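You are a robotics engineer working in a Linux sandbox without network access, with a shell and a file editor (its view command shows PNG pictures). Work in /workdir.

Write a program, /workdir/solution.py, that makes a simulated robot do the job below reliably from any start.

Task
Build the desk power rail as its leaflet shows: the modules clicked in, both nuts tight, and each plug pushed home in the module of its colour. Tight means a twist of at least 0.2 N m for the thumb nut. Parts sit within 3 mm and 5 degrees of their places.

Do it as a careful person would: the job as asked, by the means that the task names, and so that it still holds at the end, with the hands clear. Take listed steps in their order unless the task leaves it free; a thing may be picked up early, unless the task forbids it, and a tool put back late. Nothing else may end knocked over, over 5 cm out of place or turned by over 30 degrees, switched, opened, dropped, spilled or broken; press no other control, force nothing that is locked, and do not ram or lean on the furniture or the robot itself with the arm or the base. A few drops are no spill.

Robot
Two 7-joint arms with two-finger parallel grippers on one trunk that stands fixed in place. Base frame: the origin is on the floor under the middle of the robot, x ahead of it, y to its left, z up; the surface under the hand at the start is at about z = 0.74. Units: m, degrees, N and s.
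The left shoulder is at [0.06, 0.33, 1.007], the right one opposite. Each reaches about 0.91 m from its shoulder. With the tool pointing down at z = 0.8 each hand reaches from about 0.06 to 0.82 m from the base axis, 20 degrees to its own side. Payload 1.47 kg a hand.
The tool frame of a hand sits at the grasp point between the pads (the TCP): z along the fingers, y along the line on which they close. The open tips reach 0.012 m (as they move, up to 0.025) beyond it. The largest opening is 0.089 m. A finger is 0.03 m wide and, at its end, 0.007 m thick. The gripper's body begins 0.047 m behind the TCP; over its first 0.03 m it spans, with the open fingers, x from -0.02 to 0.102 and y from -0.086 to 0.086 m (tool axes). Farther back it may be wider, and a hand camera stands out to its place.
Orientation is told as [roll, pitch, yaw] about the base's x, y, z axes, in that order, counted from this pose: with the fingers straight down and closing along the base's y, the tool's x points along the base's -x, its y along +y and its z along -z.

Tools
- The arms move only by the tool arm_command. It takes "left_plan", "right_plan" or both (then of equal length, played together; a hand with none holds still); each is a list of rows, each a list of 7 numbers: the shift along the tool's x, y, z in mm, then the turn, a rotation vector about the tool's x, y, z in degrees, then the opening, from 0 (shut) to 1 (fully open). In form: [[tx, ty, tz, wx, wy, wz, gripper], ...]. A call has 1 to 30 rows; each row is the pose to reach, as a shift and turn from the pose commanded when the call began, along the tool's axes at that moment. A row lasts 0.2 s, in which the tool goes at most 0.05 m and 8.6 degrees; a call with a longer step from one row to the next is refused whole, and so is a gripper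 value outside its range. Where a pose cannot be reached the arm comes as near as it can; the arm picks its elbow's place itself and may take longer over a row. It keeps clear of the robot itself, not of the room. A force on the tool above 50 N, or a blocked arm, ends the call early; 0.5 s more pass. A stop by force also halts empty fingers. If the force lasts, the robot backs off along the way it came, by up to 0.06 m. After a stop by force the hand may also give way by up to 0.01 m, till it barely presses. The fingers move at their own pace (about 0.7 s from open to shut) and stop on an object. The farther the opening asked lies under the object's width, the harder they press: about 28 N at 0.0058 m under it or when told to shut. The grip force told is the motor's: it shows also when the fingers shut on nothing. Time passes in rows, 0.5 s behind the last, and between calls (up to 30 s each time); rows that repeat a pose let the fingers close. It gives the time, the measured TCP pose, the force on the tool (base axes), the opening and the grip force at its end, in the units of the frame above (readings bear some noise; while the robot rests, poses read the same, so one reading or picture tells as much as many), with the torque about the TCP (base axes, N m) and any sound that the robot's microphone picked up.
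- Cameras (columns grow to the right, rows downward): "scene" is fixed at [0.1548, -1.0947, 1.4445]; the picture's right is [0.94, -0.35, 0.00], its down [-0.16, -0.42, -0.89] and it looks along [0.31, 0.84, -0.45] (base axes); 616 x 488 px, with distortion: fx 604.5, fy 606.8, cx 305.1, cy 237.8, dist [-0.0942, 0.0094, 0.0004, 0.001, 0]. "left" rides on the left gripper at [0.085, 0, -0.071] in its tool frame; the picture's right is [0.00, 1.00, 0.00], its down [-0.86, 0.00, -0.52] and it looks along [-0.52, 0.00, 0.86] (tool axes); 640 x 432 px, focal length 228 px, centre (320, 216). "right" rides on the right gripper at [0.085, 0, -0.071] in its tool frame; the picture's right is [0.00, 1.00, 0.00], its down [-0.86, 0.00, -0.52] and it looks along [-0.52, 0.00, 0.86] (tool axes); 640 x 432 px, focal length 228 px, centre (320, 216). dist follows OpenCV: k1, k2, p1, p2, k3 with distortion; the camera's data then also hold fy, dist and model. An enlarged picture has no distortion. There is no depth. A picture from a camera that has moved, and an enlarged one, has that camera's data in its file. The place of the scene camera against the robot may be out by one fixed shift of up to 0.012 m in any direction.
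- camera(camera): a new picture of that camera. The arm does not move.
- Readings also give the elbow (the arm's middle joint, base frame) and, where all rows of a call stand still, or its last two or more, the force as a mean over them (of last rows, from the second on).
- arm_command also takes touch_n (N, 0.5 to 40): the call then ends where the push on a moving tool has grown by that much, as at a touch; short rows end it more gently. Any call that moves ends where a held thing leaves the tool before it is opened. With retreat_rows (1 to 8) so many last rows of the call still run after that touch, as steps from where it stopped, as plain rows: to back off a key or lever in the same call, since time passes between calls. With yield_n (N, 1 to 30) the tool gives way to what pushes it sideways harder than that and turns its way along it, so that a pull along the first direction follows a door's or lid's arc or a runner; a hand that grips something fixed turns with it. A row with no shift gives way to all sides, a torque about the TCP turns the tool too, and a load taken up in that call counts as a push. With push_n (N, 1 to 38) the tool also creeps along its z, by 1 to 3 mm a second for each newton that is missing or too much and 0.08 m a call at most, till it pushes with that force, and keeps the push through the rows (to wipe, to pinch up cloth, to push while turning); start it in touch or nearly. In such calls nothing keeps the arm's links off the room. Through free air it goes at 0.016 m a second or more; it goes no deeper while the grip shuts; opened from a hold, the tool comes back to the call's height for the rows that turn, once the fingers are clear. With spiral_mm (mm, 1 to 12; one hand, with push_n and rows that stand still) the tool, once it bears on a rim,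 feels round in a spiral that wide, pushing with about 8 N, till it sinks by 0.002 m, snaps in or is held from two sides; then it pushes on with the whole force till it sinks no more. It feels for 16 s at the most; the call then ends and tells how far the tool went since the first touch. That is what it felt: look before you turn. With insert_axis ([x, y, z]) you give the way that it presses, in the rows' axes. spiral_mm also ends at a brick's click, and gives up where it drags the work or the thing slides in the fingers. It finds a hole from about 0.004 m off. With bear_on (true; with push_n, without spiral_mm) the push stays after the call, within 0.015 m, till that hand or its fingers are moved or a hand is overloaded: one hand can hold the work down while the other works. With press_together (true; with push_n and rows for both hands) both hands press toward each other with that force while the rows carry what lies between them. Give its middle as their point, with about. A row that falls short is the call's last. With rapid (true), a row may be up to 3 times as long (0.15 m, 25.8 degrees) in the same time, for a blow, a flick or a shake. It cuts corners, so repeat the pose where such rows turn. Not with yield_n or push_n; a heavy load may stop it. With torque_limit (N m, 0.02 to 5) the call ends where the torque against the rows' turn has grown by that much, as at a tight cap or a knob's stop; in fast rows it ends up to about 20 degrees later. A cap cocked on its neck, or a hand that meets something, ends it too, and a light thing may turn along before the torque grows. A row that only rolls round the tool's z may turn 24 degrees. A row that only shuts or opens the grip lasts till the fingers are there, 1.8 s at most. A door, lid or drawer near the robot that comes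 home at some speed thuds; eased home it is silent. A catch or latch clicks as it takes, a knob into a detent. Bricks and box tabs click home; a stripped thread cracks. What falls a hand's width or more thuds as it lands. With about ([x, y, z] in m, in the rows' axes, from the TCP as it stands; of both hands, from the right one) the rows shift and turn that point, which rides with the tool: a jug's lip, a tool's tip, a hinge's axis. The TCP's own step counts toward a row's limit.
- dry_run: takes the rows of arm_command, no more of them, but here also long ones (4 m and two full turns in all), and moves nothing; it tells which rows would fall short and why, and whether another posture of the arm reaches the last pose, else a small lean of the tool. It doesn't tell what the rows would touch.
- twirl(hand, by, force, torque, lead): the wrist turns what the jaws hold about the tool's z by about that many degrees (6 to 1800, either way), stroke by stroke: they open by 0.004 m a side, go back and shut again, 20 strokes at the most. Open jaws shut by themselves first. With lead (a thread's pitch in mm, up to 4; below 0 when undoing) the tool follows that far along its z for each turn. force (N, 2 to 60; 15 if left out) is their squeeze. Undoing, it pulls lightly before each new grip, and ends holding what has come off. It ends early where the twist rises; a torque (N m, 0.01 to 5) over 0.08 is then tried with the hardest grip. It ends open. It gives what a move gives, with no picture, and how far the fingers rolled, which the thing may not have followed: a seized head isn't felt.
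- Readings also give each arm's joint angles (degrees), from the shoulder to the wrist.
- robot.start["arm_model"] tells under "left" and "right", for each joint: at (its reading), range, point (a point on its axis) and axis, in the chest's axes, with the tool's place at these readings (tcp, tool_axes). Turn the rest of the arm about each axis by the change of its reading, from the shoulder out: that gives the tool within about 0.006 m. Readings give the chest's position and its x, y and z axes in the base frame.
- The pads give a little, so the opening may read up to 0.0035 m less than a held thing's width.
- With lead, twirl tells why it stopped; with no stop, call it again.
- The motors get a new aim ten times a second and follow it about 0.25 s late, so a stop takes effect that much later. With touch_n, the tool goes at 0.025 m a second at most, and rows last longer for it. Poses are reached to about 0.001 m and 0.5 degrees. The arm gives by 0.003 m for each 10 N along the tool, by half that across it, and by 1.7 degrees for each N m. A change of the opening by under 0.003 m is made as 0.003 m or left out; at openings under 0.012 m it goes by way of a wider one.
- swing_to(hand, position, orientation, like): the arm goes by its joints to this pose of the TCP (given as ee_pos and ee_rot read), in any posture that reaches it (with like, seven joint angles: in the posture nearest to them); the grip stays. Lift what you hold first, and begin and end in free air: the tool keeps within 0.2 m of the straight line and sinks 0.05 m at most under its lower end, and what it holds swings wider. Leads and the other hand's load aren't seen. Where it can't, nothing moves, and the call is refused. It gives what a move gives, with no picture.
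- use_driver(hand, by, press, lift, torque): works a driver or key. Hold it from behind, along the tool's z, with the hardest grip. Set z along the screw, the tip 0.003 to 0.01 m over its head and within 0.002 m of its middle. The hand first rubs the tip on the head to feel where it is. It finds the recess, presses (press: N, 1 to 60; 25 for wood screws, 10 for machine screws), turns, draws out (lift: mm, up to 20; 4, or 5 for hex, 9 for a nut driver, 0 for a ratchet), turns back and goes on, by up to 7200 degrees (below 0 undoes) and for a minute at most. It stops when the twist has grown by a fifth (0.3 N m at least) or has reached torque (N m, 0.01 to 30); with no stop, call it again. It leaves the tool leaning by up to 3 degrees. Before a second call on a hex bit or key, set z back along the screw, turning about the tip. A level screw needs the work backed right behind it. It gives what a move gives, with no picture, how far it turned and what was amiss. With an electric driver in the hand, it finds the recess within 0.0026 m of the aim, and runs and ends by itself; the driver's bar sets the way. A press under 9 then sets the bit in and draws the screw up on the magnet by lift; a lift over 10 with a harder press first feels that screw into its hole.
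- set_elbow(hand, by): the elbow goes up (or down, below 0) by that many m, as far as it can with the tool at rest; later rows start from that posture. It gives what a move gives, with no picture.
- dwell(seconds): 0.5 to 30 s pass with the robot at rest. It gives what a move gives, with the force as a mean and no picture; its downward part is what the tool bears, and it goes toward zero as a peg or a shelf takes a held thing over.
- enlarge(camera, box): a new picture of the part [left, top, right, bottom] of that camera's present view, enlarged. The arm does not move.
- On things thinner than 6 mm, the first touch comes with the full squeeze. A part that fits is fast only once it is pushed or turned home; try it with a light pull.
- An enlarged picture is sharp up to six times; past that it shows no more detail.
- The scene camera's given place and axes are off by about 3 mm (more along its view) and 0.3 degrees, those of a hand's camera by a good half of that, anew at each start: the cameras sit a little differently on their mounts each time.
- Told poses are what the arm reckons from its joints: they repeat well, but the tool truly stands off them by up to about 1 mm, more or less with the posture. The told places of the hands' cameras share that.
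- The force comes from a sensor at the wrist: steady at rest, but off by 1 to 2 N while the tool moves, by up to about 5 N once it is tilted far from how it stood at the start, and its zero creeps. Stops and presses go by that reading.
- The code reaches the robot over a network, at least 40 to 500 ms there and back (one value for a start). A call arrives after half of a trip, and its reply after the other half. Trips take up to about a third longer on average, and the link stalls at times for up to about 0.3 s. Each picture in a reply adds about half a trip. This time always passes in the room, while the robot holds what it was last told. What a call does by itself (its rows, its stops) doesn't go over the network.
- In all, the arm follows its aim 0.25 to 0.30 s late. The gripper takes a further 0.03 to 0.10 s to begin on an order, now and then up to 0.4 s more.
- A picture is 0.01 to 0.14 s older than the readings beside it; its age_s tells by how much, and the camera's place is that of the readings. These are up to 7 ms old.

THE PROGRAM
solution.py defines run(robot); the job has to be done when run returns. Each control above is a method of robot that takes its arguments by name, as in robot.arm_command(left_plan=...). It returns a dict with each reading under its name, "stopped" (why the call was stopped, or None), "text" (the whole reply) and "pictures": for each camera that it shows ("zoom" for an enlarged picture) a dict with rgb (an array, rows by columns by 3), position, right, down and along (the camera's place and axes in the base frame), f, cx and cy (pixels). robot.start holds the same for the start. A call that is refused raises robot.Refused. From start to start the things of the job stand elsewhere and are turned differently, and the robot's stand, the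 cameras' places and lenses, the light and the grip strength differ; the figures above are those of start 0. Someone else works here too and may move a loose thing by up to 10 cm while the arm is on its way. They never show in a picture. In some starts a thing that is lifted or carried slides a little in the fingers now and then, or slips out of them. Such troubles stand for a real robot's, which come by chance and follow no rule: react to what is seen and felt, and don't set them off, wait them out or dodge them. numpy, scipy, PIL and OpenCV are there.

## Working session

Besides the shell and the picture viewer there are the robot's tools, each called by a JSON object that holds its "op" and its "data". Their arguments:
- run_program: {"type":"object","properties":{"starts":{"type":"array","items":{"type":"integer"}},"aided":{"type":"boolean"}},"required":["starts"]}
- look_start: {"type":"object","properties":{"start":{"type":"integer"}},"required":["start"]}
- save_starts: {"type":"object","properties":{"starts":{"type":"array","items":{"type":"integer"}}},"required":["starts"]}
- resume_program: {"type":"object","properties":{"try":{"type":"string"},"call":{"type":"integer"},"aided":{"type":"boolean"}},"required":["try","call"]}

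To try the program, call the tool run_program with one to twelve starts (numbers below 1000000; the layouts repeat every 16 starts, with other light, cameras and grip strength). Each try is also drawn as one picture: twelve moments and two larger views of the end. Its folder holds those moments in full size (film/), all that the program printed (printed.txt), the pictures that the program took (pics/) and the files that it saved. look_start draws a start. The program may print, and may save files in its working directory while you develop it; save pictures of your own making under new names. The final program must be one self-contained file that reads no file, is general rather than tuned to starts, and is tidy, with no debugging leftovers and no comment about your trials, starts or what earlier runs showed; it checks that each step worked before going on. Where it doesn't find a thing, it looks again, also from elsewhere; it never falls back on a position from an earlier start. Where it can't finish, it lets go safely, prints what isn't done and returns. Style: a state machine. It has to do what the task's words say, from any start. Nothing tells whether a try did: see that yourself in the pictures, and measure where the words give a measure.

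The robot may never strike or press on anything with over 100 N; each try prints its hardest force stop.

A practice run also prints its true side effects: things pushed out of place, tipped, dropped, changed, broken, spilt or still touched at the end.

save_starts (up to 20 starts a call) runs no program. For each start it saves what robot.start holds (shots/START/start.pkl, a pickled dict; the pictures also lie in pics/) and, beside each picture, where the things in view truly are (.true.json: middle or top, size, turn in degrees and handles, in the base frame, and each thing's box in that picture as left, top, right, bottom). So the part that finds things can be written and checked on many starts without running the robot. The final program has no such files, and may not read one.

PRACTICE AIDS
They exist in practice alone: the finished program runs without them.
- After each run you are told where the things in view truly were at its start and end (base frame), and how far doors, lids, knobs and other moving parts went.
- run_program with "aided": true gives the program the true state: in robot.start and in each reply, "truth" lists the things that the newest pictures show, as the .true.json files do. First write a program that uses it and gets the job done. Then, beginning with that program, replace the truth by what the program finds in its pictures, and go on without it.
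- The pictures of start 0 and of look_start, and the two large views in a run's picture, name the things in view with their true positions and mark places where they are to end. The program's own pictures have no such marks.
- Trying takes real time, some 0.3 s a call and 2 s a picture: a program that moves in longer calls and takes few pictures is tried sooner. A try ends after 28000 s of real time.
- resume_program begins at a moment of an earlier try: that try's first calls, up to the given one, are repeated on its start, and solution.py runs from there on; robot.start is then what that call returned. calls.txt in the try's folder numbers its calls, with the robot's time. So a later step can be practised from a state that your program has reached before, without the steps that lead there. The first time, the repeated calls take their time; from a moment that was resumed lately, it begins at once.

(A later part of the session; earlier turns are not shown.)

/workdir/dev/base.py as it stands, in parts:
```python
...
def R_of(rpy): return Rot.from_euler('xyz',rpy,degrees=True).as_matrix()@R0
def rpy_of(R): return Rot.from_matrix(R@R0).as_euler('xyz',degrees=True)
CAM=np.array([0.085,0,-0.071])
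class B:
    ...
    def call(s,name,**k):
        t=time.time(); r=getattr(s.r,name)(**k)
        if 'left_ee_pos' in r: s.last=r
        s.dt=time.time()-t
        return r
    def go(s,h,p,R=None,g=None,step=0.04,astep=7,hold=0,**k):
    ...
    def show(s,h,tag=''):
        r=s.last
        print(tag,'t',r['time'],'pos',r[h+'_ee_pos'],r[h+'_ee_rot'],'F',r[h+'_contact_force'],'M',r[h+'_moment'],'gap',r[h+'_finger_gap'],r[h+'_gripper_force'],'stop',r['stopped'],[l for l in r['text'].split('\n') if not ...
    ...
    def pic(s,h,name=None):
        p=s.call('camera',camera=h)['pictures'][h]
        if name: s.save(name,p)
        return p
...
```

```bash
cd /workdir; cat runs/004_start0/printed.txt
```

```text
 t 2.4 pos [0.4009, 0.399, 1.0504] [0.1, 0.0, 0.0] F [-0.1, 0.0, 0.2] M [0.0, -0.02, 0.0] gap 0.0888 0.0 stop None ["left joints allow a turn about the tool's z of: [60.0, -360.0]"] dt 1.5 []
rail_r t 4.7 pos [0.5571, -0.1004, 0.8817] [0.1, 0.2, 0.0] F [-0.5, -0.5, 0.5] M [0.07, -0.08, 0.01] gap 0.0888 0.0 stop None ["right joints allow a turn about the tool's z of: [360.0, -20.0]"] dt 1.5 []
zoom dt 0.5351564884185791
pic dt 0.5251514911651611
rail_r_top t 6.5 pos [0.597, -0.0999, 0.8696] [-0.2, 19.9, -0.1] F [-0.1, 0.0, -0.4] M [-0.02, -0.02, 0.0] gap 0.0888 0.1 stop None ["right joints allow a turn about the tool's z of: [360.0, -10.0]"] dt 1.2 []
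zoom dt 0.46552038192749023
rail_r_end t 10.6 pos [0.5409, -0.1102, 0.8816] [1.7, -12.2, 63.6] F [-0.1, -0.1, 0.1] M [0.03, 0.0, 0.01] gap 0.0888 0.0 stop None ['right hand out of reach, approached as far as the arm can: row 12 (row 12: joint 7 at its end (1 is at the shoulder); short by 0.006 m and 7.0 degrees)', "right joints allow a turn about the tool's z of: [350.0, 0.0]"] dt 2.7 []
zoom dt 0.6489393711090088
fascia_end t 12.5 pos [0.5426, -0.1117, 0.8811] [1.7, -12.2, 63.1] F [-0.2, -0.1, 0.1] M [0.03, -0.03, -0.02] gap 0.0888 0.0 stop None ['right hand out of reach, approached as far as the arm can: row 1 (row 1: joint 7 at its end (1 is at the shoulder); short by 0.039 m and 3.0 degrees)', "right joints allow a turn about the tool's z of: [350.0, 0.0]"] dt 1.0 []
zoom dt 0.4298825263977051
nut t 15.3 pos [0.6782, -0.2109, 0.8835] [0.1, -9.9, -0.2] F [0.2, 0.3, -0.3] M [-0.04, 0.02, 0.0] gap 0.0888 0.0 stop None ["right joints allow a turn about the tool's z of: [310.0, -40.0]"] dt 1.8 []
zoom dt 0.44640231132507324
video t 17.2 pos [0.519, -0.2858, 0.888] [-0.1, -10.1, 0.4] F [0.0, -0.3, -0.1] M [0.04, 0.0, 0.01] gap 0.0888 0.0 stop None ["right joints allow a turn about the tool's z of: [300.0, -50.0]"] dt 1.2 []
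zoom dt 0.6967079639434814
audio t 18.8 pos [0.5894, -0.247, 0.8871] [0.0, -9.8, -0.1] F [-0.1, 0.2, 0.2] M [-0.02, -0.01, 0.0] gap 0.0888 0.0 stop None ["right joints allow a turn about the tool's z of: [300.0, -50.0]"] dt 0.9 []
zoom dt 0.4249739646911621
endblock t 20.2 pos [0.5227, -0.1819, 0.8878] [0.0, -10.2, -0.1] F [0.5, -0.2, 0.5] M [0.03, 0.05, 0.0] gap 0.0888 0.0 stop None ["right joints allow a turn about the tool's z of: [290.0, -60.0]"] dt 0.9 []
zoom dt 0.46584606170654297
phone t 22.3 pos [0.5939, -0.3791, 0.8692] [0.3, -9.8, 30.5] F [-0.1, 0.2, 0.0] M [0.01, 0.02, 0.0] gap 0.0888 0.0 stop None ["right joints allow a turn about the tool's z of: [350.0, 0.0]"] dt 1.4 []
zoom dt 0.7930219173431396
rail_l t 27.6 pos [0.5571, 0.2215, 0.8823] [0.1, 0.0, 0.0] F [0.1, 0.0, 0.1] M [-0.01, 0.01, 0.0] gap 0.0888 0.1 stop None ["left joints allow a turn about the tool's z of: [50.0, -340.0]"] dt 1.8 []
zoom dt 0.7097413539886475
red t 29.1 pos [0.4591, 0.2851, 0.891] [0.0, -10.5, 0.0] F [0.4, 0.0, 0.3] M [-0.01, 0.07, 0.01] gap 0.0888 0.1 stop None ["left joints allow a turn about the tool's z of: [50.0, -340.0]"] dt 0.9 []
zoom dt 0.5428731441497803
white t 31.2 pos [0.602, 0.4456, 0.889] [-0.4, -9.5, -0.1] F [0.1, -0.3, 0.2] M [0.04, 0.0, 0.02] gap 0.0888 0.0 stop None ["left joints allow a turn about the tool's z of: [20.0, -360.0]"] dt 1.4 []
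zoom dt 0.5276689529418945
switch t 32.8 pos [0.6854, 0.4433, 0.8921] [0.2, -9.7, -0.1] F [-0.1, -0.2, -0.1] M [0.02, -0.02, 0.01] gap 0.0888 0.1 stop None ["left joints allow a turn about the tool's z of: [20.0, -360.0]"] dt 0.9 []
zoom dt 0.6778395175933838
plugs1 t 34.2 pos [0.6862, 0.3409, 0.9014] [0.2, -20.3, 0.0] F [-0.6, 0.1, 0.1] M [-0.01, -0.08, -0.01] gap 0.0888 0.2 stop None ["left joints allow a turn about the tool's z of: [30.0, -350.0]"] dt 0.9 []
zoom dt 0.4691612720489502
plugs2 t 35.9 pos [0.6865, 0.2297, 0.9019] [0.0, -20.2, 0.0] F [-0.5, -0.4, 0.5] M [0.05, -0.05, 0.02] gap 0.0888 0.0 stop None ["left joints allow a turn about the tool's z of: [40.0, -330.0]"] dt 1.0 []
zoom dt 0.4666914939880371
```

```bash
cd /workdir; cat > dev/mont.py <<'E'
import sys,cv2,numpy as np
def mont(out,files,cols=2,gain=1.0,scale=1.0,flip=False):
    ims=[]
    for f in files:
        im=cv2.imread(f)
        if im is None: print('missing',f); continue
        if flip: im=np.ascontiguousarray(im[::-1,::-1])
        im=np.clip(im*gain,0,255).astype('uint8')
        if scale!=1: im=cv2.resize(im,None,fx=scale,fy=scale,interpolation=cv2.INTER_AREA if scale<1 else cv2.INTER_CUBIC)
        cv2.putText(im,f.split('/')[-1][:-4],(4,14),0,0.5,(0,255,255),1)
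        ims.append(im)
    H=max(i.shape[0] for i in ims);W=max(i.shape[1] for i in ims)
    ims=[cv2.copyMakeBorder(i,0,H-i.shape[0],0,W-i.shape[1],0) for i in ims]
    while len(ims)%cols: ims.append(np.zeros_like(ims[0]))
    cv2.imwrite(out,np.vstack([np.hstack(ims[i:i+cols]) for i in range(0,len(ims),cols)]))
if __name__=='__main__':
    import argparse
    a=argparse.ArgumentParser();a.add_argument('out');a.add_argument('files',nargs='+');a.add_argument('-c',type=int,default=2);a.add_argument('-g',type=float,default=1);a.add_argument('-s',type=float,default=1);a.add_argument('-f',action='store_true')
    a=a.parse_args(); mont(a.out,a.files,a.c,a.g,a.s,a.f)
E
cd runs/004_start0; python3 ../../dev/mont.py ../../view/a.png rail_r.png rail_r_top.png rail_r_end.png rail_l.png rail_r_full.png endblock.png -g 1.2; python3 ../../dev/mont.py ../../view/b.png nut.png video.png audio.png phone.png red.png white.png switch.png plugs1.png plugs2.png -c 3 -g 1.2
```

```text
(no output)
```

View /workdir/view/a.png

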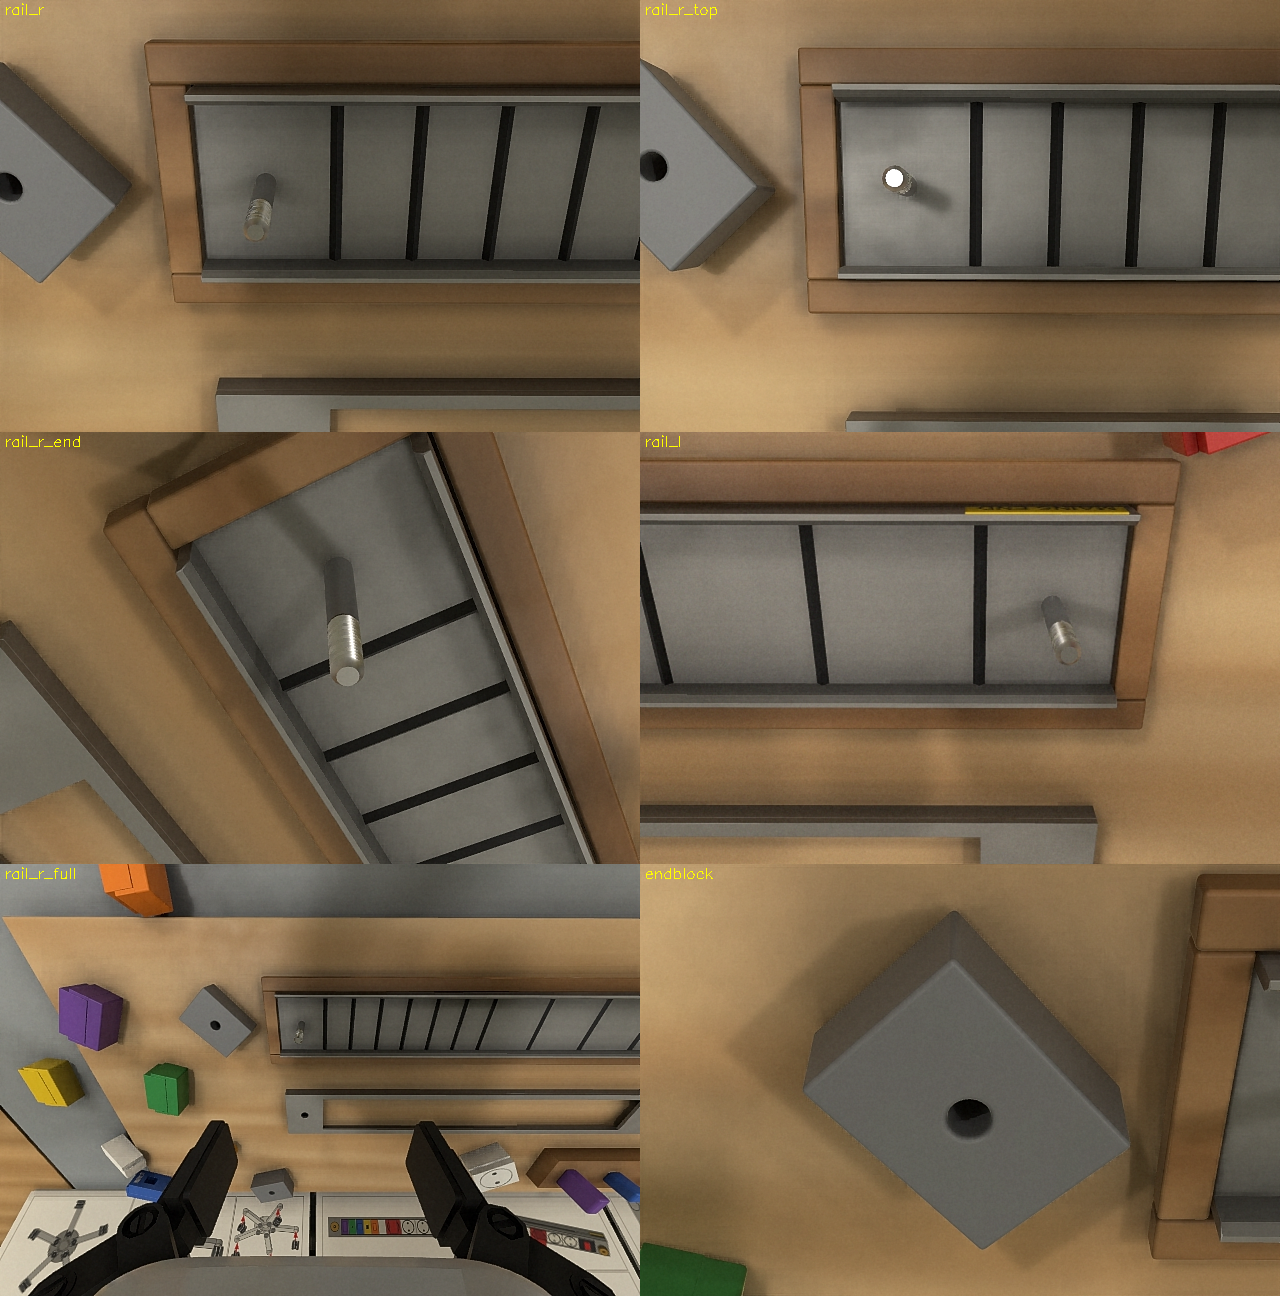

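View /workdir/view/b.png

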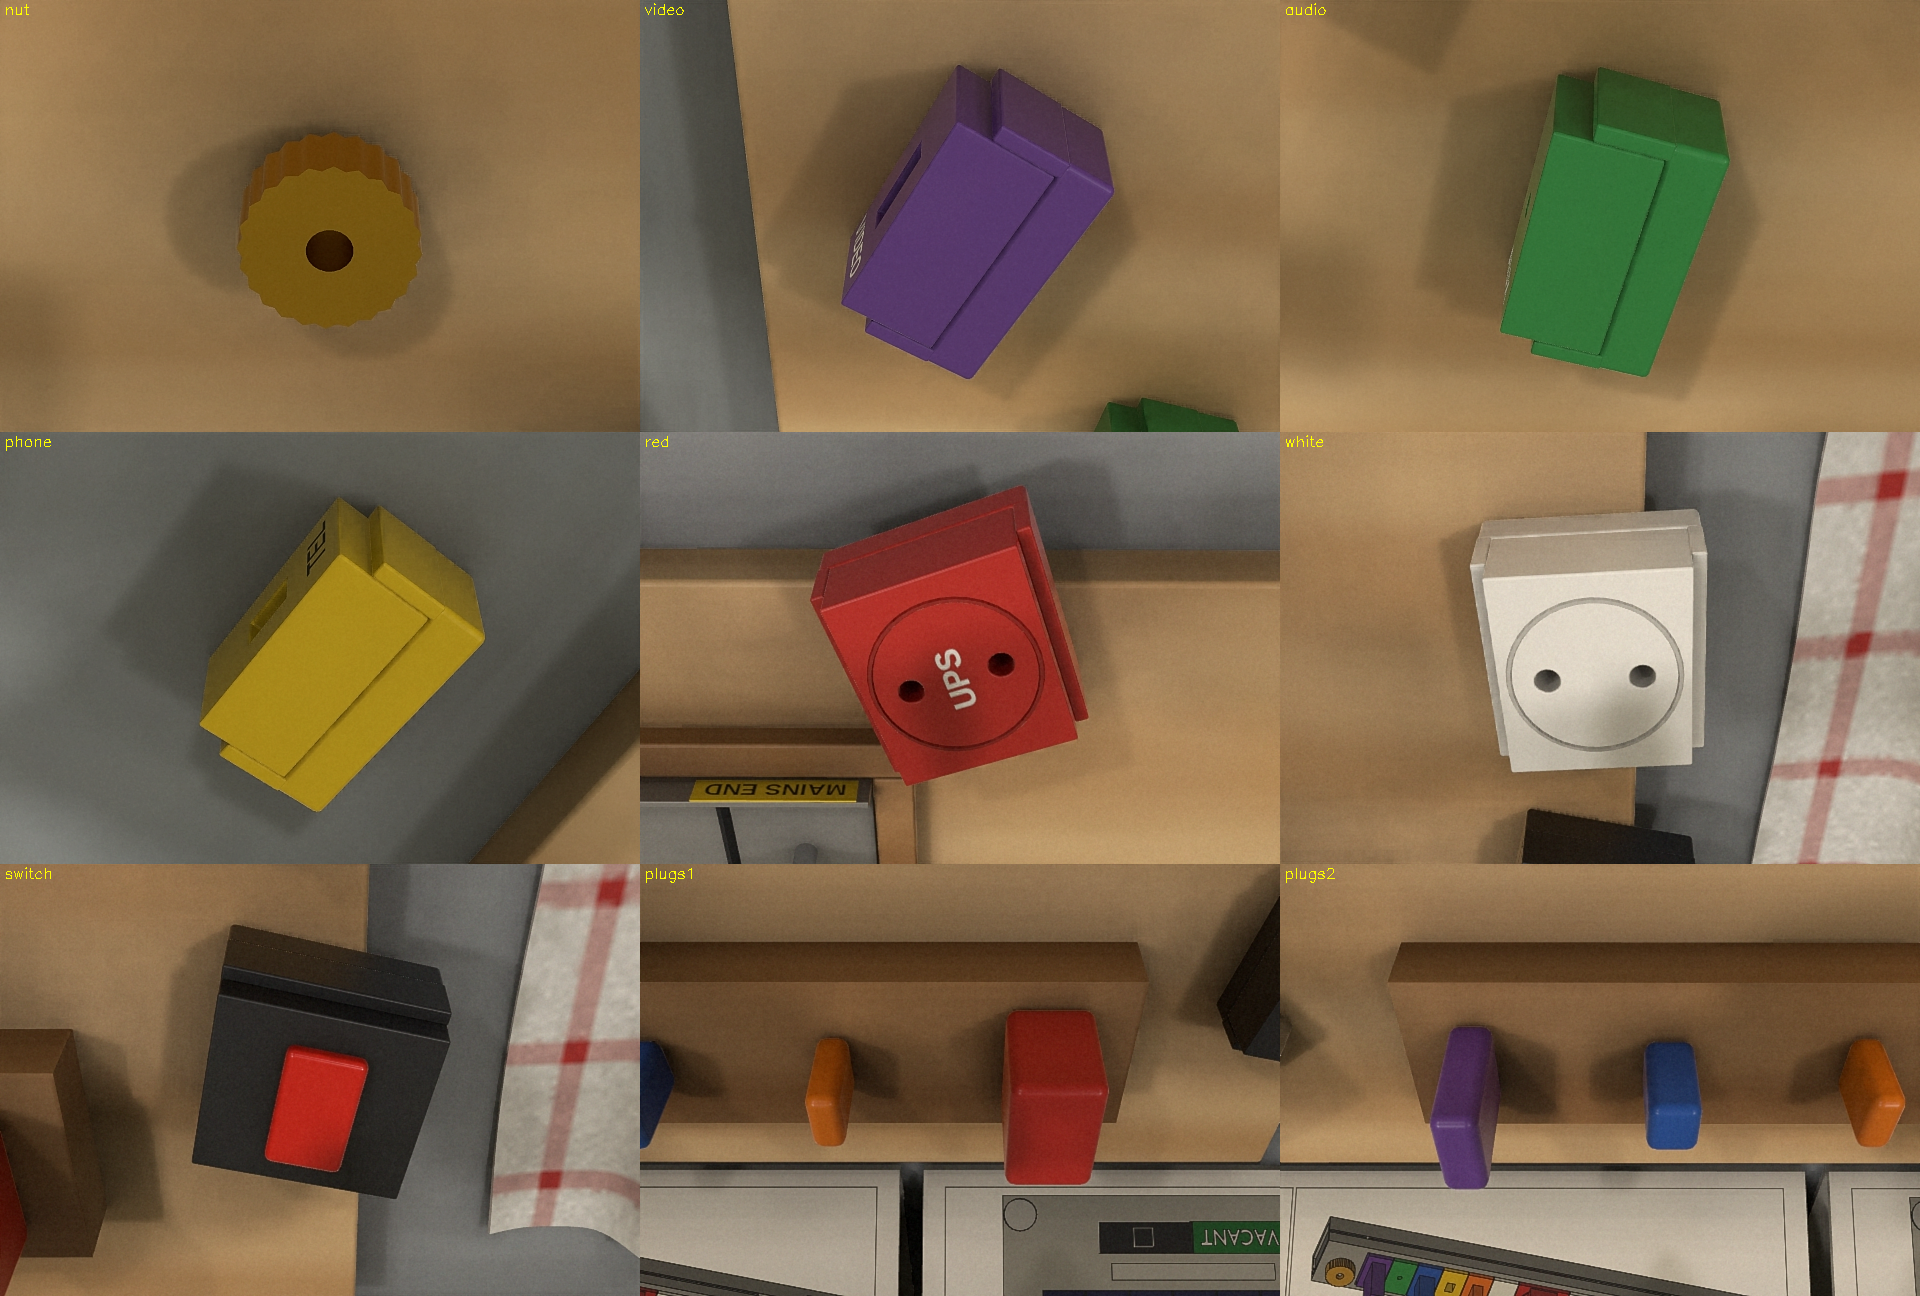

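```bash
cd /workdir; python3 -c "
import pickle, numpy as np
for i in range(16):
    d=pickle.load(open(f'shots/{i}/start.pkl','rb'))
    print(i,d['left_ee_pos'],d['left_ee_rot'],d['right_ee_pos'],d['right_ee_rot'],d['chest position'],d['left_joint angles'],d['right_joint angles'],d['left_finger_gap'],d['pictures']['left']['f'],d['pictures']['right']['f'],d['pictures']['left']['cx'],d['pictures']['scene']['position'])
"
cat > dev/e2.py <<'E'
def run(robot):
    b=B(robot)
    b.go('left',[0.35,0.45,1.05])
    h='right'
    r=b.call('swing_to',hand=h,position=[0.54,-0.05,0.9],orientation=[0,0,-90]); b.show(h,'swing')
    def cam():
        p=b.pic(h); R=np.array([p['right'],p['down'],p['along']]).T@np.array([[0,1,0],[-0.8563,0,-0.5165],[-0.5165,0,0.8563]])
        print('    cam',np.round(p['position']-R@CAM,5),np.round(rpy_of(R),3))
    cam(); b.call('dwell',seconds=1); cam()
    def rel(row,n=1,**k):
        b.call('arm_command',right_plan=[list(row)+[1]]*n,**k); b.show(h,str(row)+str(n)); cam()
    rel([0,0,0,0,0,0]); rel([0,0,0,0,0,0])
    for i in range(5): rel([0.3,0,0,0,0,0])
    for i in range(5): rel([0,-0.3,0,0,0,0])
    for i in range(5): rel([0,0,0,0,0,0.1])
    for i in range(3): rel([0,0,0,0,0,-0.2])
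    for i in range(2):
        rel([0,0,30,0,0,0]); b.call('dwell',seconds=1); cam()
        rel([0,0,-30,0,0,0],3)
    for i in range(2):
        b.call('arm_command',right_plan=[[0,0,3*k,0,0,0,1] for k in range(1,11)]); b.show(h,'slow');cam()
        b.call('arm_command',right_plan=[[0,0,-3*k,0,0,0,1] for k in range(1,11)]); b.show(h,'slow');cam()
    print(b.call('dry_run',right_plan=[[0,0,30,0,0,0,1],[0,400,30,0,0,0,1]]))
    print(b.call('dry_run',right_plan=[[0,0,30,0,0,0,1]]))
E
cat dev/base.py dev/e2.py > solution.py
```

```text
0 [0.4014, 0.2291, 1.0584] [0.1, 0.0, 0.0] [0.3786, -0.1026, 1.0952] [-0.3, 0.1, -0.1] [-0.0001, 0.0001, 1.0071] [78.9, -38.7, -45.3, 123.6, -26.5, 86.3, -137.5] [51.4, -17.0, -13.2, 112.7, -4.0, 84.1, -140.7] 0.0888 228.0 228.0 320.0 [ 0.1548 -1.0947  1.4445]
1 [0.3684, 0.1315, 1.0814] [0.0, 0.1, 0.1] [0.4025, -0.2284, 1.0833] [0.0, 0.0, 0.1] [-0.0001, -0.0001, 1.007] [46.7, -22.1, -11.2, 119.5, -4.2, 82.2, -143.1] [76.4, -36.1, -42.7, 119.5, -23.6, 88.8, -139.9] 0.0888 228.0 228.0 320.0 [0.234  0.7933 1.0815]
2 [0.4247, 0.186, 1.0649] [0.1, 0.0, 0.1] [0.414, -0.2067, 1.078] [0.0, 0.0, 0.0] [-0.0, 0.0, 1.0068] [74.5, -24.7, -42.8, 117.6, -16.7, 81.5, -143.0] [76.8, -30.8, -43.6, 117.9, -20.7, 85.7, -140.9] 0.0888 228.0 228.0 320.0 [ 0.1665 -0.8466  1.1108]
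3 [0.35, 0.6063, 1.0989] [0.0, 0.0, 0.0] [0.4171, -0.2007, 1.0278] [0.0, 0.0, 0.0] [-0.0, 0.0001, 1.0069] [-36.1, -14.9, -6.4, 110.6, -1.6, 84.2, 137.9] [77.0, -30.0, -46.4, 125.2, -21.8, 77.5, -140.3] 0.0888 228.0 228.0 320.0 [-0.0058  0.9558  1.1694]
4 [0.4395, 0.1458, 1.0049] [0.0, 0.1, 0.2] [0.5535, -0.2759, 0.9981] [0.1, 0.1, 0.0] [0.0001, -0.0001, 1.0069] [61.0, -12.3, -32.3, 121.6, -7.0, 69.1, -148.0] [-68.0, 24.1, 85.7, 105.8, -24.9, 73.9, -155.3] 0.0888 228.0 228.0 320.0 [0.2733 0.8464 1.138 ]
5 [0.3235, 0.6316, 1.0685] [0.0, 0.0, 0.0] [0.4722, -0.6402, 0.995] [0.0, 0.0, 0.0] [-0.0001, 0.0, 1.0071] [-29.9, -16.0, -16.3, 116.0, -4.5, 79.4, 135.2] [-18.2, 8.3, -20.1, 102.7, 3.0, 69.5, 140.8] 0.0887 228.0 228.0 320.0 [ 0.0845 -1.0009  1.1923]
6 [0.3879, 0.0502, 1.103] [0.0, 0.0, 0.1] [0.4625, -0.2664, 0.9995] [0.0, 0.0, 0.0] [0.0001, -0.0001, 1.0072] [34.8, -8.8, 5.1, 104.1, 0.8, 84.7, -140.2] [77.2, -27.8, -58.2, 124.1, -24.5, 73.0, -150.2] 0.0887 228.0 228.0 320.0 [-0.0679 -1.2272  1.1899]
7 [0.4174, 0.199, 1.0662] [-0.2, 0.1, -0.3] [0.4417, -0.1401, 1.0303] [0.0, -0.1, -0.1] [0.0001, 0.0001, 1.0069] [79.3, -30.4, -45.8, 118.9, -21.2, 83.8, -140.2] [81.6, -16.4, -49.0, 117.1, -12.8, 74.1, -142.6] 0.0888 228.0 228.0 320.0 [0.2232 0.9163 1.1869]
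8 [0.4079, 0.2187, 1.0265] [0.0, 0.0, 0.0] [0.4379, -0.1494, 1.0233] [0.0, 0.0, 0.0] [0.0001, 0.0003, 1.007] [84.0, -39.7, -50.4, 127.0, -29.8, 82.1, -134.4] [81.6, -18.6, -49.4, 119.4, -14.6, 73.5, -142.0] 0.0888 228.0 228.0 320.0 [0.1415 0.9445 1.1999]
9 [0.4507, 0.1054, 1.0447] [0.0, 0.0, 0.0] [0.4167, -0.2018, 1.0785] [0.0, 0.0, 0.0] [0.0, -0.0, 1.0069] [28.8, -5.6, 1.1, 110.3, 0.1, 75.2, -150.2] [76.9, -29.5, -43.7, 117.2, -20.0, 85.3, -141.2] 0.0887 228.0 228.0 320.0 [0.2201 0.805  1.195 ]
10 [0.4497, 0.1089, 0.9961] [0.0, 0.0, 0.0] [0.4241, -0.2607, 1.015] [0.0, 0.0, 0.0] [-0.0, 0.0001, 1.007] [27.0, -5.1, 2.5, 117.8, 0.2, 67.2, -150.6] [88.4, -48.8, -56.4, 126.6, -38.9, 86.6, -133.6] 0.0888 228.0 228.0 320.0 [ 0.2361 -1.1993  1.389 ]
11 [0.4154, 0.205, 1.0254] [-0.1, -0.1, 0.2] [0.4429, -0.1342, 1.0611] [0.0, 0.1, 0.0] [0.0, 0.0, 1.0071] [85.5, -36.6, -51.7, 125.6, -28.3, 80.3, -134.6] [62.1, -11.4, -31.6, 111.7, -6.1, 78.2, -147.7] 0.0889 228.0 228.0 320.0 [ 0.0708 -0.7728  1.0723]
12 [0.4474, 0.1191, 1.0133] [0.0, 0.0, 0.1] [0.4208, -0.193, 1.063] [0.0, 0.0, 0.1] [-0.0001, 0.0001, 1.0069] [35.2, -7.0, -6.2, 116.9, -0.8, 70.1, -150.7] [77.0, -27.7, -44.5, 118.8, -19.2, 82.2, -141.4] 0.0887 228.0 228.0 320.0 [ 0.0482 -0.7373  1.2462]
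13 [0.373, 0.1193, 1.0686] [0.0, 0.0, 0.0] [0.4252, -0.183, 1.0555] [0.0, 0.0, 0.1] [-0.0, -0.0, 1.0069] [46.6, -20.1, -10.5, 120.0, -3.6, 79.8, -142.6] [77.1, -25.4, -44.9, 118.8, -17.9, 80.3, -141.8] 0.0889 228.0 228.0 320.0 [-0.0375 -0.7728  1.171 ]
14 [0.3695, 0.1303, 1.0967] [0.0, 0.0, 0.1] [0.3396, -0.617, 1.0126] [0.0, 0.0, 0.0] [0.0001, 0.0001, 1.0071] [47.3, -21.5, -11.5, 116.5, -4.2, 84.6, -143.0] [-48.0, -14.7, 2.0, 124.8, 0.6, 70.0, 133.7] 0.0888 228.0 228.0 320.0 [-0.0093  1.0936  1.2893]
15 [0.3586, 0.1557, 1.1] [0.2, 0.1, 0.0] [0.3667, -0.1376, 1.0776] [0.0, 0.0, 0.2] [0.0, 0.0001, 1.0069] [46.1, -25.7, -12.0, 119.2, -5.2, 86.3, -144.3] [62.3, -25.2, -23.7, 120.8, -10.0, 82.6, -138.2] 0.0888 228.0 228.0 320.0 [0.0623 0.9164 1.1527]
```

{"op": "run_program", "data": {"starts": [0]}}

```text
start 0: the program ran to its end; ended at 50 s after 67 calls; force stops 0; side effects: none; picture: runs/005_start0/film.png
truly, at the start (base frame, m): end block middle [0.526, -0.182, 0.769], turned 132.0 degrees; end block middle [0.743, -0.161, 0.769], turned 17.0 degrees; rail fascia middle [0.625, 0.065, 0.763], turned -90.0 degrees; switch module middle [0.688, 0.444, 0.774], turned 78.0 degrees; white socket module middle [0.605, 0.445, 0.772], turned 3.0 degrees; white socket module middle [0.705, 0.105, 0.772], turned -58.0 degrees; red socket module middle [0.462, 0.286, 0.772], turned -161.0 degrees; blank module middle [0.693, -0.339, 0.763], turned -90.0 degrees; usb module middle [0.43, -0.219, 0.759], turned -172.0 degrees; phone module middle [0.596, -0.378, 0.751], turned -3.0 degrees; network module middle [0.746, -0.322, 0.769], turned -105.0 degrees; audio module middle [0.592, -0.247, 0.769], turned 88.0 degrees; video module middle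 [0.522, -0.285, 0.769], turned 66.0 degrees; thumb nut middle [0.681, -0.211, 0.765], turned 28.0 degrees; thumb nut middle [0.755, -0.257, 0.765], turned 51.0 degrees; red charger middle [0.71, 0.365, 0.787], turned -90.0 degrees
truly, at the end (base frame, m): end block middle [0.526, -0.182, 0.769], turned 132.0 degrees; end block middle [0.743, -0.161, 0.769], turned 17.0 degrees; rail fascia middle [0.625, 0.065, 0.763], turned -90.0 degrees; switch module middle [0.688, 0.444, 0.774], turned 78.0 degrees; white socket module middle [0.605, 0.445, 0.772], turned 3.0 degrees; white socket module middle [0.705, 0.105, 0.772], turned -58.0 degrees; red socket module middle [0.462, 0.286, 0.772], turned -161.0 degrees; blank module middle [0.693, -0.339, 0.763], turned -90.0 degrees; usb module middle [0.43, -0.219, 0.759], turned -172.0 degrees; phone module middle [0.596, -0.378, 0.751], turned -3.0 degrees; network module middle [0.746, -0.322, 0.769], turned -105.0 degrees; audio module middle [0.592, -0.247, 0.769], turned 88.0 degrees; video module middle [0.522, -0.285, 0.769], turned 66.0 degrees; thumb nut middle [0.681, -0.211, 0.765], turned 28.0 degrees; thumb nut middle [0.755, -0.257, 0.765], turned 51.0 degrees; red charger middle [0.71, 0.365, 0.787], turned -90.0 degrees
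 0]3 t 33.4 pos [0.5379, -0.0483, 0.9001] [0.0, 0.2, -90.0] F [0.1, 0.0, 0.1] M [0.0, 0.01, 0.01] gap 0.0888 0.0 stop None ["right joints allow a turn about the tool's z of: [270.0, -110.0]"] dt 1.0 []
    cam [ 0.53775 -0.04814  0.89861] [-3.0000e-02  1.2600e-01 -9.0008e+01]
[0, 0, 30, 0, 0, 0]1 t 34.4 pos [0.5388, -0.0487, 0.8702] [-0.1, 0.2, -90.1] F [-0.4, -0.2, -0.2] M [0.02, -0.06, 0.01] gap 0.0888 0.2 stop None ["right joints allow a turn about the tool's z of: [270.0, -110.0]"] dt 0.6 []
    cam [ 0.5381  -0.04834  0.86831] [-3.6000e-02  1.2600e-01 -9.0038e+01]
    cam [ 0.53813 -0.04845  0.86842] [-1.9000e-02  1.2100e-01 -9.0036e+01]
[0, 0, -30, 0, 0, 0]3 t 37.8 pos [0.5382, -0.0484, 0.9004] [0.0, 0.2, -90.0] F [0.3, 0.0, 0.2] M [0.01, 0.04, 0.01] gap 0.0888 0.0 stop None ["right joints allow a turn about the tool's z of: [270.0, -110.0]"] dt 0.9 []
    cam [ 0.53773 -0.04852  0.89878] [-3.4000e-02  1.4600e-01 -9.0022e+01]
slow t 40.7 pos [0.5386, -0.0488, 0.8695] [0.0, 0.2, -90.0] F [0.0, 0.0, 0.3] M [0.0, -0.01, 0.01] gap 0.0888 0.1 stop None ["right joints allow a turn about the tool's z of: [270.0, -110.0]"] dt 1.8 []
    cam [ 0.538   -0.04884  0.8682 ] [-4.100e-02  1.340e-01 -9.003e+01]
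slow t 43.6 pos [0.5384, -0.0484, 0.8996] [0.0, 0.2, -90.0] F [0.1, -0.1, 0.0] M [0.02, 0.01, 0.01] gap 0.0888 0.0 stop None ["right joints allow a turn about the tool's z of: [270.0, -110.0]"] dt 1.9 []
    cam [ 0.53821 -0.04812  0.89848] [-4.7000e-02  1.4600e-01 -9.0022e+01]
slow t 46.5 pos [0.5382, -0.0483, 0.8694] [0.0, 0.2, -90.0] F [0.2, 0.0, 0.3] M [0.01, 0.02, 0.0] gap 0.0888 0.1 stop None ["right joints allow a turn about the tool's z of: [270.0, -110.0]"] dt 1.7 []
    cam [ 0.53775 -0.04854  0.86801] [-4.4000e-02  1.2600e-01 -8.9996e+01]
slow t 49.4 pos [0.5384, -0.0485, 0.8999] [0.0, 0.2, -90.0] F [0.1, -0.2, -0.1] M [0.04, 0.01, 0.0] gap 0.0888 0.1 stop None ["right joints allow a turn about the tool's z of: [270.0, -110.0]"] dt 2.0 []
    cam [ 0.53832 -0.04864  0.8987 ] [-4.4000e-02  1.3400e-01 -9.0018e+01]
{'stopped': None, 'text': 'right hand would fall short: row 2 (row 2: the arm is stretched; short by 0.221 m and 0.0 degrees; no clear posture reaches the last pose from here)', 'right hand would fall short': 'row 2 (row 2: the arm is stretched; short by 0.221 m and 0.0 degrees; no clear posture reaches the last pose from here)', 'pictures': {}}
{'stopped': None, 'text': 'every row is in reach', 'every row is in reach': '', 'pictures': {}}
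```

```bash
cd /workdir; sed -e 's/gap.*//' runs/005_start0/printed.txt | cut -c1-700
```

```text
swing t 4.9 pos [0.5404, -0.0504, 0.9004] [-0.1, 0.2, -90.2] F [-0.1, 0.3, 0.4] M [-0.03, -0.03, -0.01] 
    cam [ 0.53953 -0.05055  0.89862] [-8.3000e-02  1.2100e-01 -9.0113e+01]
    cam [ 0.53983 -0.04963  0.89859] [-3.7000e-02  1.4100e-01 -9.0025e+01]
[0, 0, 0, 0, 0, 0]1 t 7.9 pos [0.5402, -0.0497, 0.8999] [0.0, 0.2, -90.0] F [0.0, 0.0, 0.2] M [0.01, -0.02, 0.0] 
    cam [ 0.53982 -0.04963  0.89859] [-4.0000e-02  1.4100e-01 -9.0026e+01]
[0, 0, 0, 0, 0, 0]1 t 9.0 pos [0.5402, -0.0497, 0.8999] [0.0, 0.2, -90.0] F [0.0, -0.1, 0.2] M [0.02, 0.0, 0.0] 
    cam [ 0.53982 -0.04963  0.89859] [-4.0000e-02  1.4100e-01 -9.0026e+01]
[0.3, 0, 0, 0, 0, 0]1 t 10.2 pos [0.5402, -0.0497, 0.8999] [0.0, 0.2, -90.0] F [0.0, -0.1, 0.1] M [0.02, 0.0, 0.0] 
    cam [ 0.53982 -0.04963  0.89859] [-4.0000e-02  1.4100e-01 -9.0026e+01]
[0.3, 0, 0, 0, 0, 0]1 t 11.3 pos [0.5402, -0.0497, 0.8999] [0.0, 0.2, -90.0] F [-0.1, 0.1, 0.1] M [-0.01, -0.01, 0.0] 
    cam [ 0.53982 -0.04963  0.89859] [-4.0000e-02  1.4100e-01 -9.0026e+01]
[0.3, 0, 0, 0, 0, 0]1 t 12.4 pos [0.5402, -0.0497, 0.8999] [0.0, 0.2, -90.0] F [0.0, -0.1, 0.2] M [0.02, -0.01, 0.0] 
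    cam [ 0.53982 -0.04963  0.89859] [-4.0000e-02  1.4100e-01 -9.0026e+01]
[0.3, 0, 0, 0, 0, 0]1 t 13.5 pos [0.5405, -0.0488, 0.9] [0.0, 0.2, -90.0] F [0.0, -0.1, 0.1] M [0.02, -0.01, 0.0] 
    cam [ 0.54021 -0.04865  0.8986 ] [-3.4000e-02  1.2900e-01 -9.0031e+01]
[0.3, 0, 0, 0, 0, 0]1 t 14.6 pos [0.5405, -0.0488, 0.9] [0.0, 0.2, -90.0] F [0.0, 0.0, 0.2] M [0.01, -0.01, 0.0] 
    cam [ 0.54021 -0.04865  0.8986 ] [-3.4000e-02  1.2900e-01 -9.0031e+01]
[0, -0.3, 0, 0, 0, 0]1 t 15.7 pos [0.5395, -0.0484, 0.8998] [0.0, 0.2, -90.0] F [0.1, 0.1, 0.3] M [-0.01, 0.01, 0.01] 
    cam [ 0.53921 -0.04842  0.89838] [-3.2000e-02  1.4600e-01 -9.0036e+01]
[0, -0.3, 0, 0, 0, 0]1 t 16.8 pos [0.5396, -0.0485, 0.8998] [0.0, 0.2, -90.0] F [0.1, 0.0, 0.3] M [0.01, 0.01, 0.01] 
    cam [ 0.53929 -0.04852  0.89838] [-3.2000e-02  1.4600e-01 -9.0049e+01]
[0, -0.3, 0, 0, 0, 0]1 t 17.9 pos [0.5396, -0.0485, 0.8998] [0.0, 0.2, -90.0] F [0.1, 0.0, 0.2] M [0.0, 0.01, 0.01] 
    cam [ 0.53928 -0.04852  0.89838] [-3.400e-02  1.460e-01 -9.005e+01]
[0, -0.3, 0, 0, 0, 0]1 t 19.0 pos [0.5385, -0.048, 0.8997] [0.0, 0.2, -90.0] F [0.2, 0.1, 0.1] M [-0.01, 0.03, 0.01] 
    cam [ 0.53815 -0.04784  0.89861] [-3.2000e-02  1.2600e-01 -9.0003e+01]
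[0, -0.3, 0, 0, 0, 0]1 t 20.1 pos [0.5386, -0.0481, 0.8997] [0.0, 0.2, -90.0] F [0.1, 0.1, 0.2] M [0.0, 0.02, 0.0] 
    cam [ 0.53823 -0.04794  0.89861] [-3.7000e-02  1.2600e-01 -9.0019e+01]
[0, 0, 0, 0, 0, 0.1]1 t 21.2 pos [0.5385, -0.0481, 0.8997] [0.0, 0.2, -90.0] F [0.3, 0.0, 0.1] M [0.01, 0.04, 0.01] 
    cam [ 0.53823 -0.04804  0.89861] [-3.7000e-02  1.2600e-01 -9.0019e+01]
[0, 0, 0, 0, 0, 0.1]1 t 22.3 pos [0.5385, -0.0481, 0.8997] [0.0, 0.2, -90.0] F [0.2, 0.1, 0.1] M [-0.01, 0.03, 0.01] 
    cam [ 0.53823 -0.04794  0.89861] [-3.7000e-02  1.2600e-01 -9.0019e+01]
[0, 0, 0, 0, 0, 0.1]1 t 23.4 pos [0.5385, -0.0481, 0.8997] [0.0, 0.2, -90.0] F [0.2, 0.0, 0.1] M [0.0, 0.03, 0.01] 
    cam [ 0.53823 -0.04794  0.89861] [-3.7000e-02  1.2600e-01 -9.0019e+01]
[0, 0, 0, 0, 0, 0.1]1 t 24.5 pos [0.5385, -0.0481, 0.8997] [0.0, 0.2, -90.5] F [0.2, 0.1, 0.0] M [0.0, 0.02, 0.01] 
    cam [ 0.53816 -0.04815  0.89842] [-2.8000e-02  1.1900e-01 -9.0544e+01]
[0, 0, 0, 0, 0, 0.1]1 t 25.6 pos [0.5386, -0.0481, 0.8997] [0.0, 0.2, -90.5] F [0.2, 0.1, 0.1] M [-0.01, 0.02, 0.0] 
    cam [ 0.53818 -0.04825  0.89842] [-2.9000e-02  1.2100e-01 -9.0532e+01]
[0, 0, 0, 0, 0, -0.2]1 t 26.7 pos [0.5386, -0.0481, 0.8997] [0.0, 0.2, -90.5] F [0.1, 0.0, 0.0] M [0.0, 0.02, 0.0] 
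    cam [ 0.53818 -0.04824  0.89842] [-2.9000e-02  1.2300e-01 -9.0532e+01]
[0, 0, 0, 0, 0, -0.2]1 t 27.8 pos [0.5386, -0.0482, 0.8997] [0.0, 0.2, -90.0] F [0.2, -0.1, 0.1] M [0.03, 0.02, 0.01] 
    cam [ 0.53821 -0.04823  0.89849] [-3.3000e-02  1.4100e-01 -9.0029e+01]
[0, 0, 0, 0, 0, -0.2]1 t 28.9 pos [0.5385, -0.0481, 0.8997] [0.0, 0.2, -90.0] F [0.1, 0.1, 0.1] M [0.01, 0.01, 0.0] 
    cam [ 0.53821 -0.04823  0.89849] [-3.3000e-02  1.4100e-01 -9.0029e+01]
[0, 0, 30, 0, 0, 0]1 t 30.0 pos [0.5388, -0.0489, 0.8705] [0.0, 0.2, -90.0] F [0.2, 0.1, 0.0] M [-0.03, 0.0, 0.02] 
    cam [ 0.5379  -0.04905  0.86852] [-4.1000e-02  1.2100e-01 -9.0033e+01]
    cam [ 0.53784 -0.04893  0.86879] [-1.8000e-02  1.4100e-01 -9.0027e+01]
[0, 0, -30, 0, 0, 0]3 t 33.4 pos [0.5379, -0.0483, 0.9001] [0.0, 0.2, -90.0] F [0.1, 0.0, 0.1] M [0.0, 0.01, 0.01] 
    cam [ 0.53775 -0.04814  0.89861] [-3.0000e-02  1.2600e-01 -9.0008e+01]
[0, 0, 30, 0, 0, 0]1 t 34.4 pos [0.5388, -0.0487, 0.8702] [-0.1, 0.2, -90.1] F [-0.4, -0.2, -0.2] M [0.02, -0.06, 0.01] 
    cam [ 0.5381  -0.04834  0.86831] [-3.6000e-02  1.2600e-01 -9.0038e+01]
    cam [ 0.53813 -0.04845  0.86842] [-1.9000e-02  1.2100e-01 -9.0036e+01]
[0, 0, -30, 0, 0, 0]3 t 37.8 pos [0.5382, -0.0484, 0.9004] [0.0, 0.2, -90.0] F [0.3, 0.0, 0.2] M [0.01, 0.04, 0.01] 
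    cam [ 0.53773 -0.04852  0.89878] [-3.4000e-02  1.4600e-01 -9.0022e+01]
slow t 40.7 pos [0.5386, -0.0488, 0.8695] [0.0, 0.2, -90.0] F [0.0, 0.0, 0.3] M [0.0, -0.01, 0.01] 
    cam [ 0.538   -0.04884  0.8682 ] [-4.100e-02  1.340e-01 -9.003e+01]
slow t 43.6 pos [0.5384, -0.0484, 0.8996] [0.0, 0.2, -90.0] F [0.1, -0.1, 0.0] M [0.02, 0.01, 0.01] 
    cam [ 0.53821 -0.04812  0.89848] [-4.7000e-02  1.4600e-01 -9.0022e+01]
slow t 46.5 pos [0.5382, -0.0483, 0.8694] [0.0, 0.2, -90.0] F [0.2, 0.0, 0.3] M [0.01, 0.02, 0.0] 
    cam [ 0.53775 -0.04854  0.86801] [-4.4000e-02  1.2600e-01 -8.9996e+01]
slow t 49.4 pos [0.5384, -0.0485, 0.8999] [0.0, 0.2, -90.0] F [0.1, -0.2, -0.1] M [0.04, 0.01, 0.0] 
    cam [ 0.53832 -0.04864  0.8987 ] [-4.4000e-02  1.3400e-01 -9.0018e+01]
{'stopped': None, 'text': 'right hand would fall short: row 2 (row 2: the arm is stretched; short by 0.221 m and 0.0 degrees; no clear posture reaches the last pose from here)', 'right hand would fall short': 'row 2 (row 2: the arm is stretched; short by 0.221 m and 0.0 degrees; no clear posture reaches the last pose from here)', 'pictures': {}}
{'stopped': None, 'text': 'every row is in reach', 'every row is in reach': '', 'pictures': {}}
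```

```bash
cd /workdir; cat > dev/t1.py <<'E'
import pickle, numpy as np, cv2
exec(open('dev/base.py').read())
np.set_printoptions(precision=4,suppress=True,linewidth=200)
ims=[]
for i in range(16):
    d=pickle.load(open(f'shots/{i}/start.pkl','rb'))
    out=[]
    for h in ('left','right'):
        R=R_of(d[h+'_ee_rot']); p=np.array(d[h+'_ee_pos']); c=d['pictures'][h]
        A=np.array([c['right'],c['down'],c['along']])@R
        N=np.array([[0,1,0],[-0.8563,0,-0.5165],[-0.5165,0,0.8563]])
        out+=[R.T@(c['position']-p)*1000, Rot.from_matrix(A@N.T).as_rotvec(degrees=True)]
    print(i,*[np.round(o,2) for o in out])
    ims.append(cv2.resize(d['pictures']['right']['rgb'][240:320,180:260],None,fx=4,fy=4,interpolation=cv2.INTER_NEAREST))
cv2.imwrite('view/a.png',np.vstack([np.hstack(ims[i:i+4]) for i in range(0,16,4)])[:,:,::-1])
E
python3 dev/t1.py
```

```text
0 [ 85.     1.02 -70.6 ] [0.01 0.06 0.03] [ 85.42  -0.91 -69.55] [ 0.07 -0.01  0.03]
1 [ 85.02   1.05 -70.55] [ 0.09  0.02 -0.01] [ 85.4   -0.45 -69.5 ] [ 0.07 -0.01 -0.01]
2 [ 85.1    0.97 -70.3 ] [ 0.04 -0.05  0.07] [ 85.1  -0.4 -69.6] [ 0.03 -0.08  0.09]
3 [ 85.    1.  -70.5] [ 0.01 -0.02  0.05] [ 84.9   0.  -69.5] [ 0.   -0.02  0.07]
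4 [ 85.02   0.9  -70.15] [-0.04 -0.01  0.03] [ 85.12  -0.38 -69.65] [-0.12  0.    0.03]
5 [ 84.8   1.2 -70.5] [0.05 0.08 0.  ] [ 85.3  -0.5 -69.8] [0.05 0.   0.01]
6 [ 84.5    1.15 -70.5 ] [-0.03  0.06 -0.04] [ 85.3  -0.6 -69.4] [-0.01  0.01  0.04]
7 [ 84.93   1.21 -70.46] [ 0.05 -0.03 -0.03] [ 85.28  -0.45 -69.65] [0.03 0.02 0.01]
8 [ 85.1   1.1 -70.4] [-0.02 -0.03  0.05] [ 85.2  -0.3 -69.5] [ 0.02 -0.02  0.02]
9 [ 84.9   0.9 -70.4] [ 0.06 -0.1   0.03] [ 85.2  -0.3 -69.6] [ 0.02 -0.1   0.01]
10 [ 85.1   1.1 -70.3] [ 0.15 -0.03  0.09] [ 85.1  -0.3 -69.6] [ 0.1  -0.09  0.08]
11 [ 85.17   1.07 -70.45] [ 0.12 -0.01  0.04] [ 85.42  -0.2  -69.55] [0.14 0.02 0.06]
12 [ 85.1    0.95 -70.6 ] [ 0.   -0.05 -0.09] [ 85.1   -0.35 -69.7 ] [ 0.03 -0.04 -0.06]
13 [ 85.    1.2 -70.7] [-0.01 -0.08  0.07] [ 85.3   -0.25 -69.9 ] [-0.01 -0.04  0.01]
14 [ 84.8    1.25 -70.5 ] [ 0.03  0.06 -0.14] [ 85.4  -0.2 -69.2] [ 0.    0.02 -0.09]
15 [ 84.92   1.35 -70.45] [ 0.07 -0.09 -0.02] [ 85.3  -0.3 -69.4] [ 0.14 -0.11 -0.05]
```

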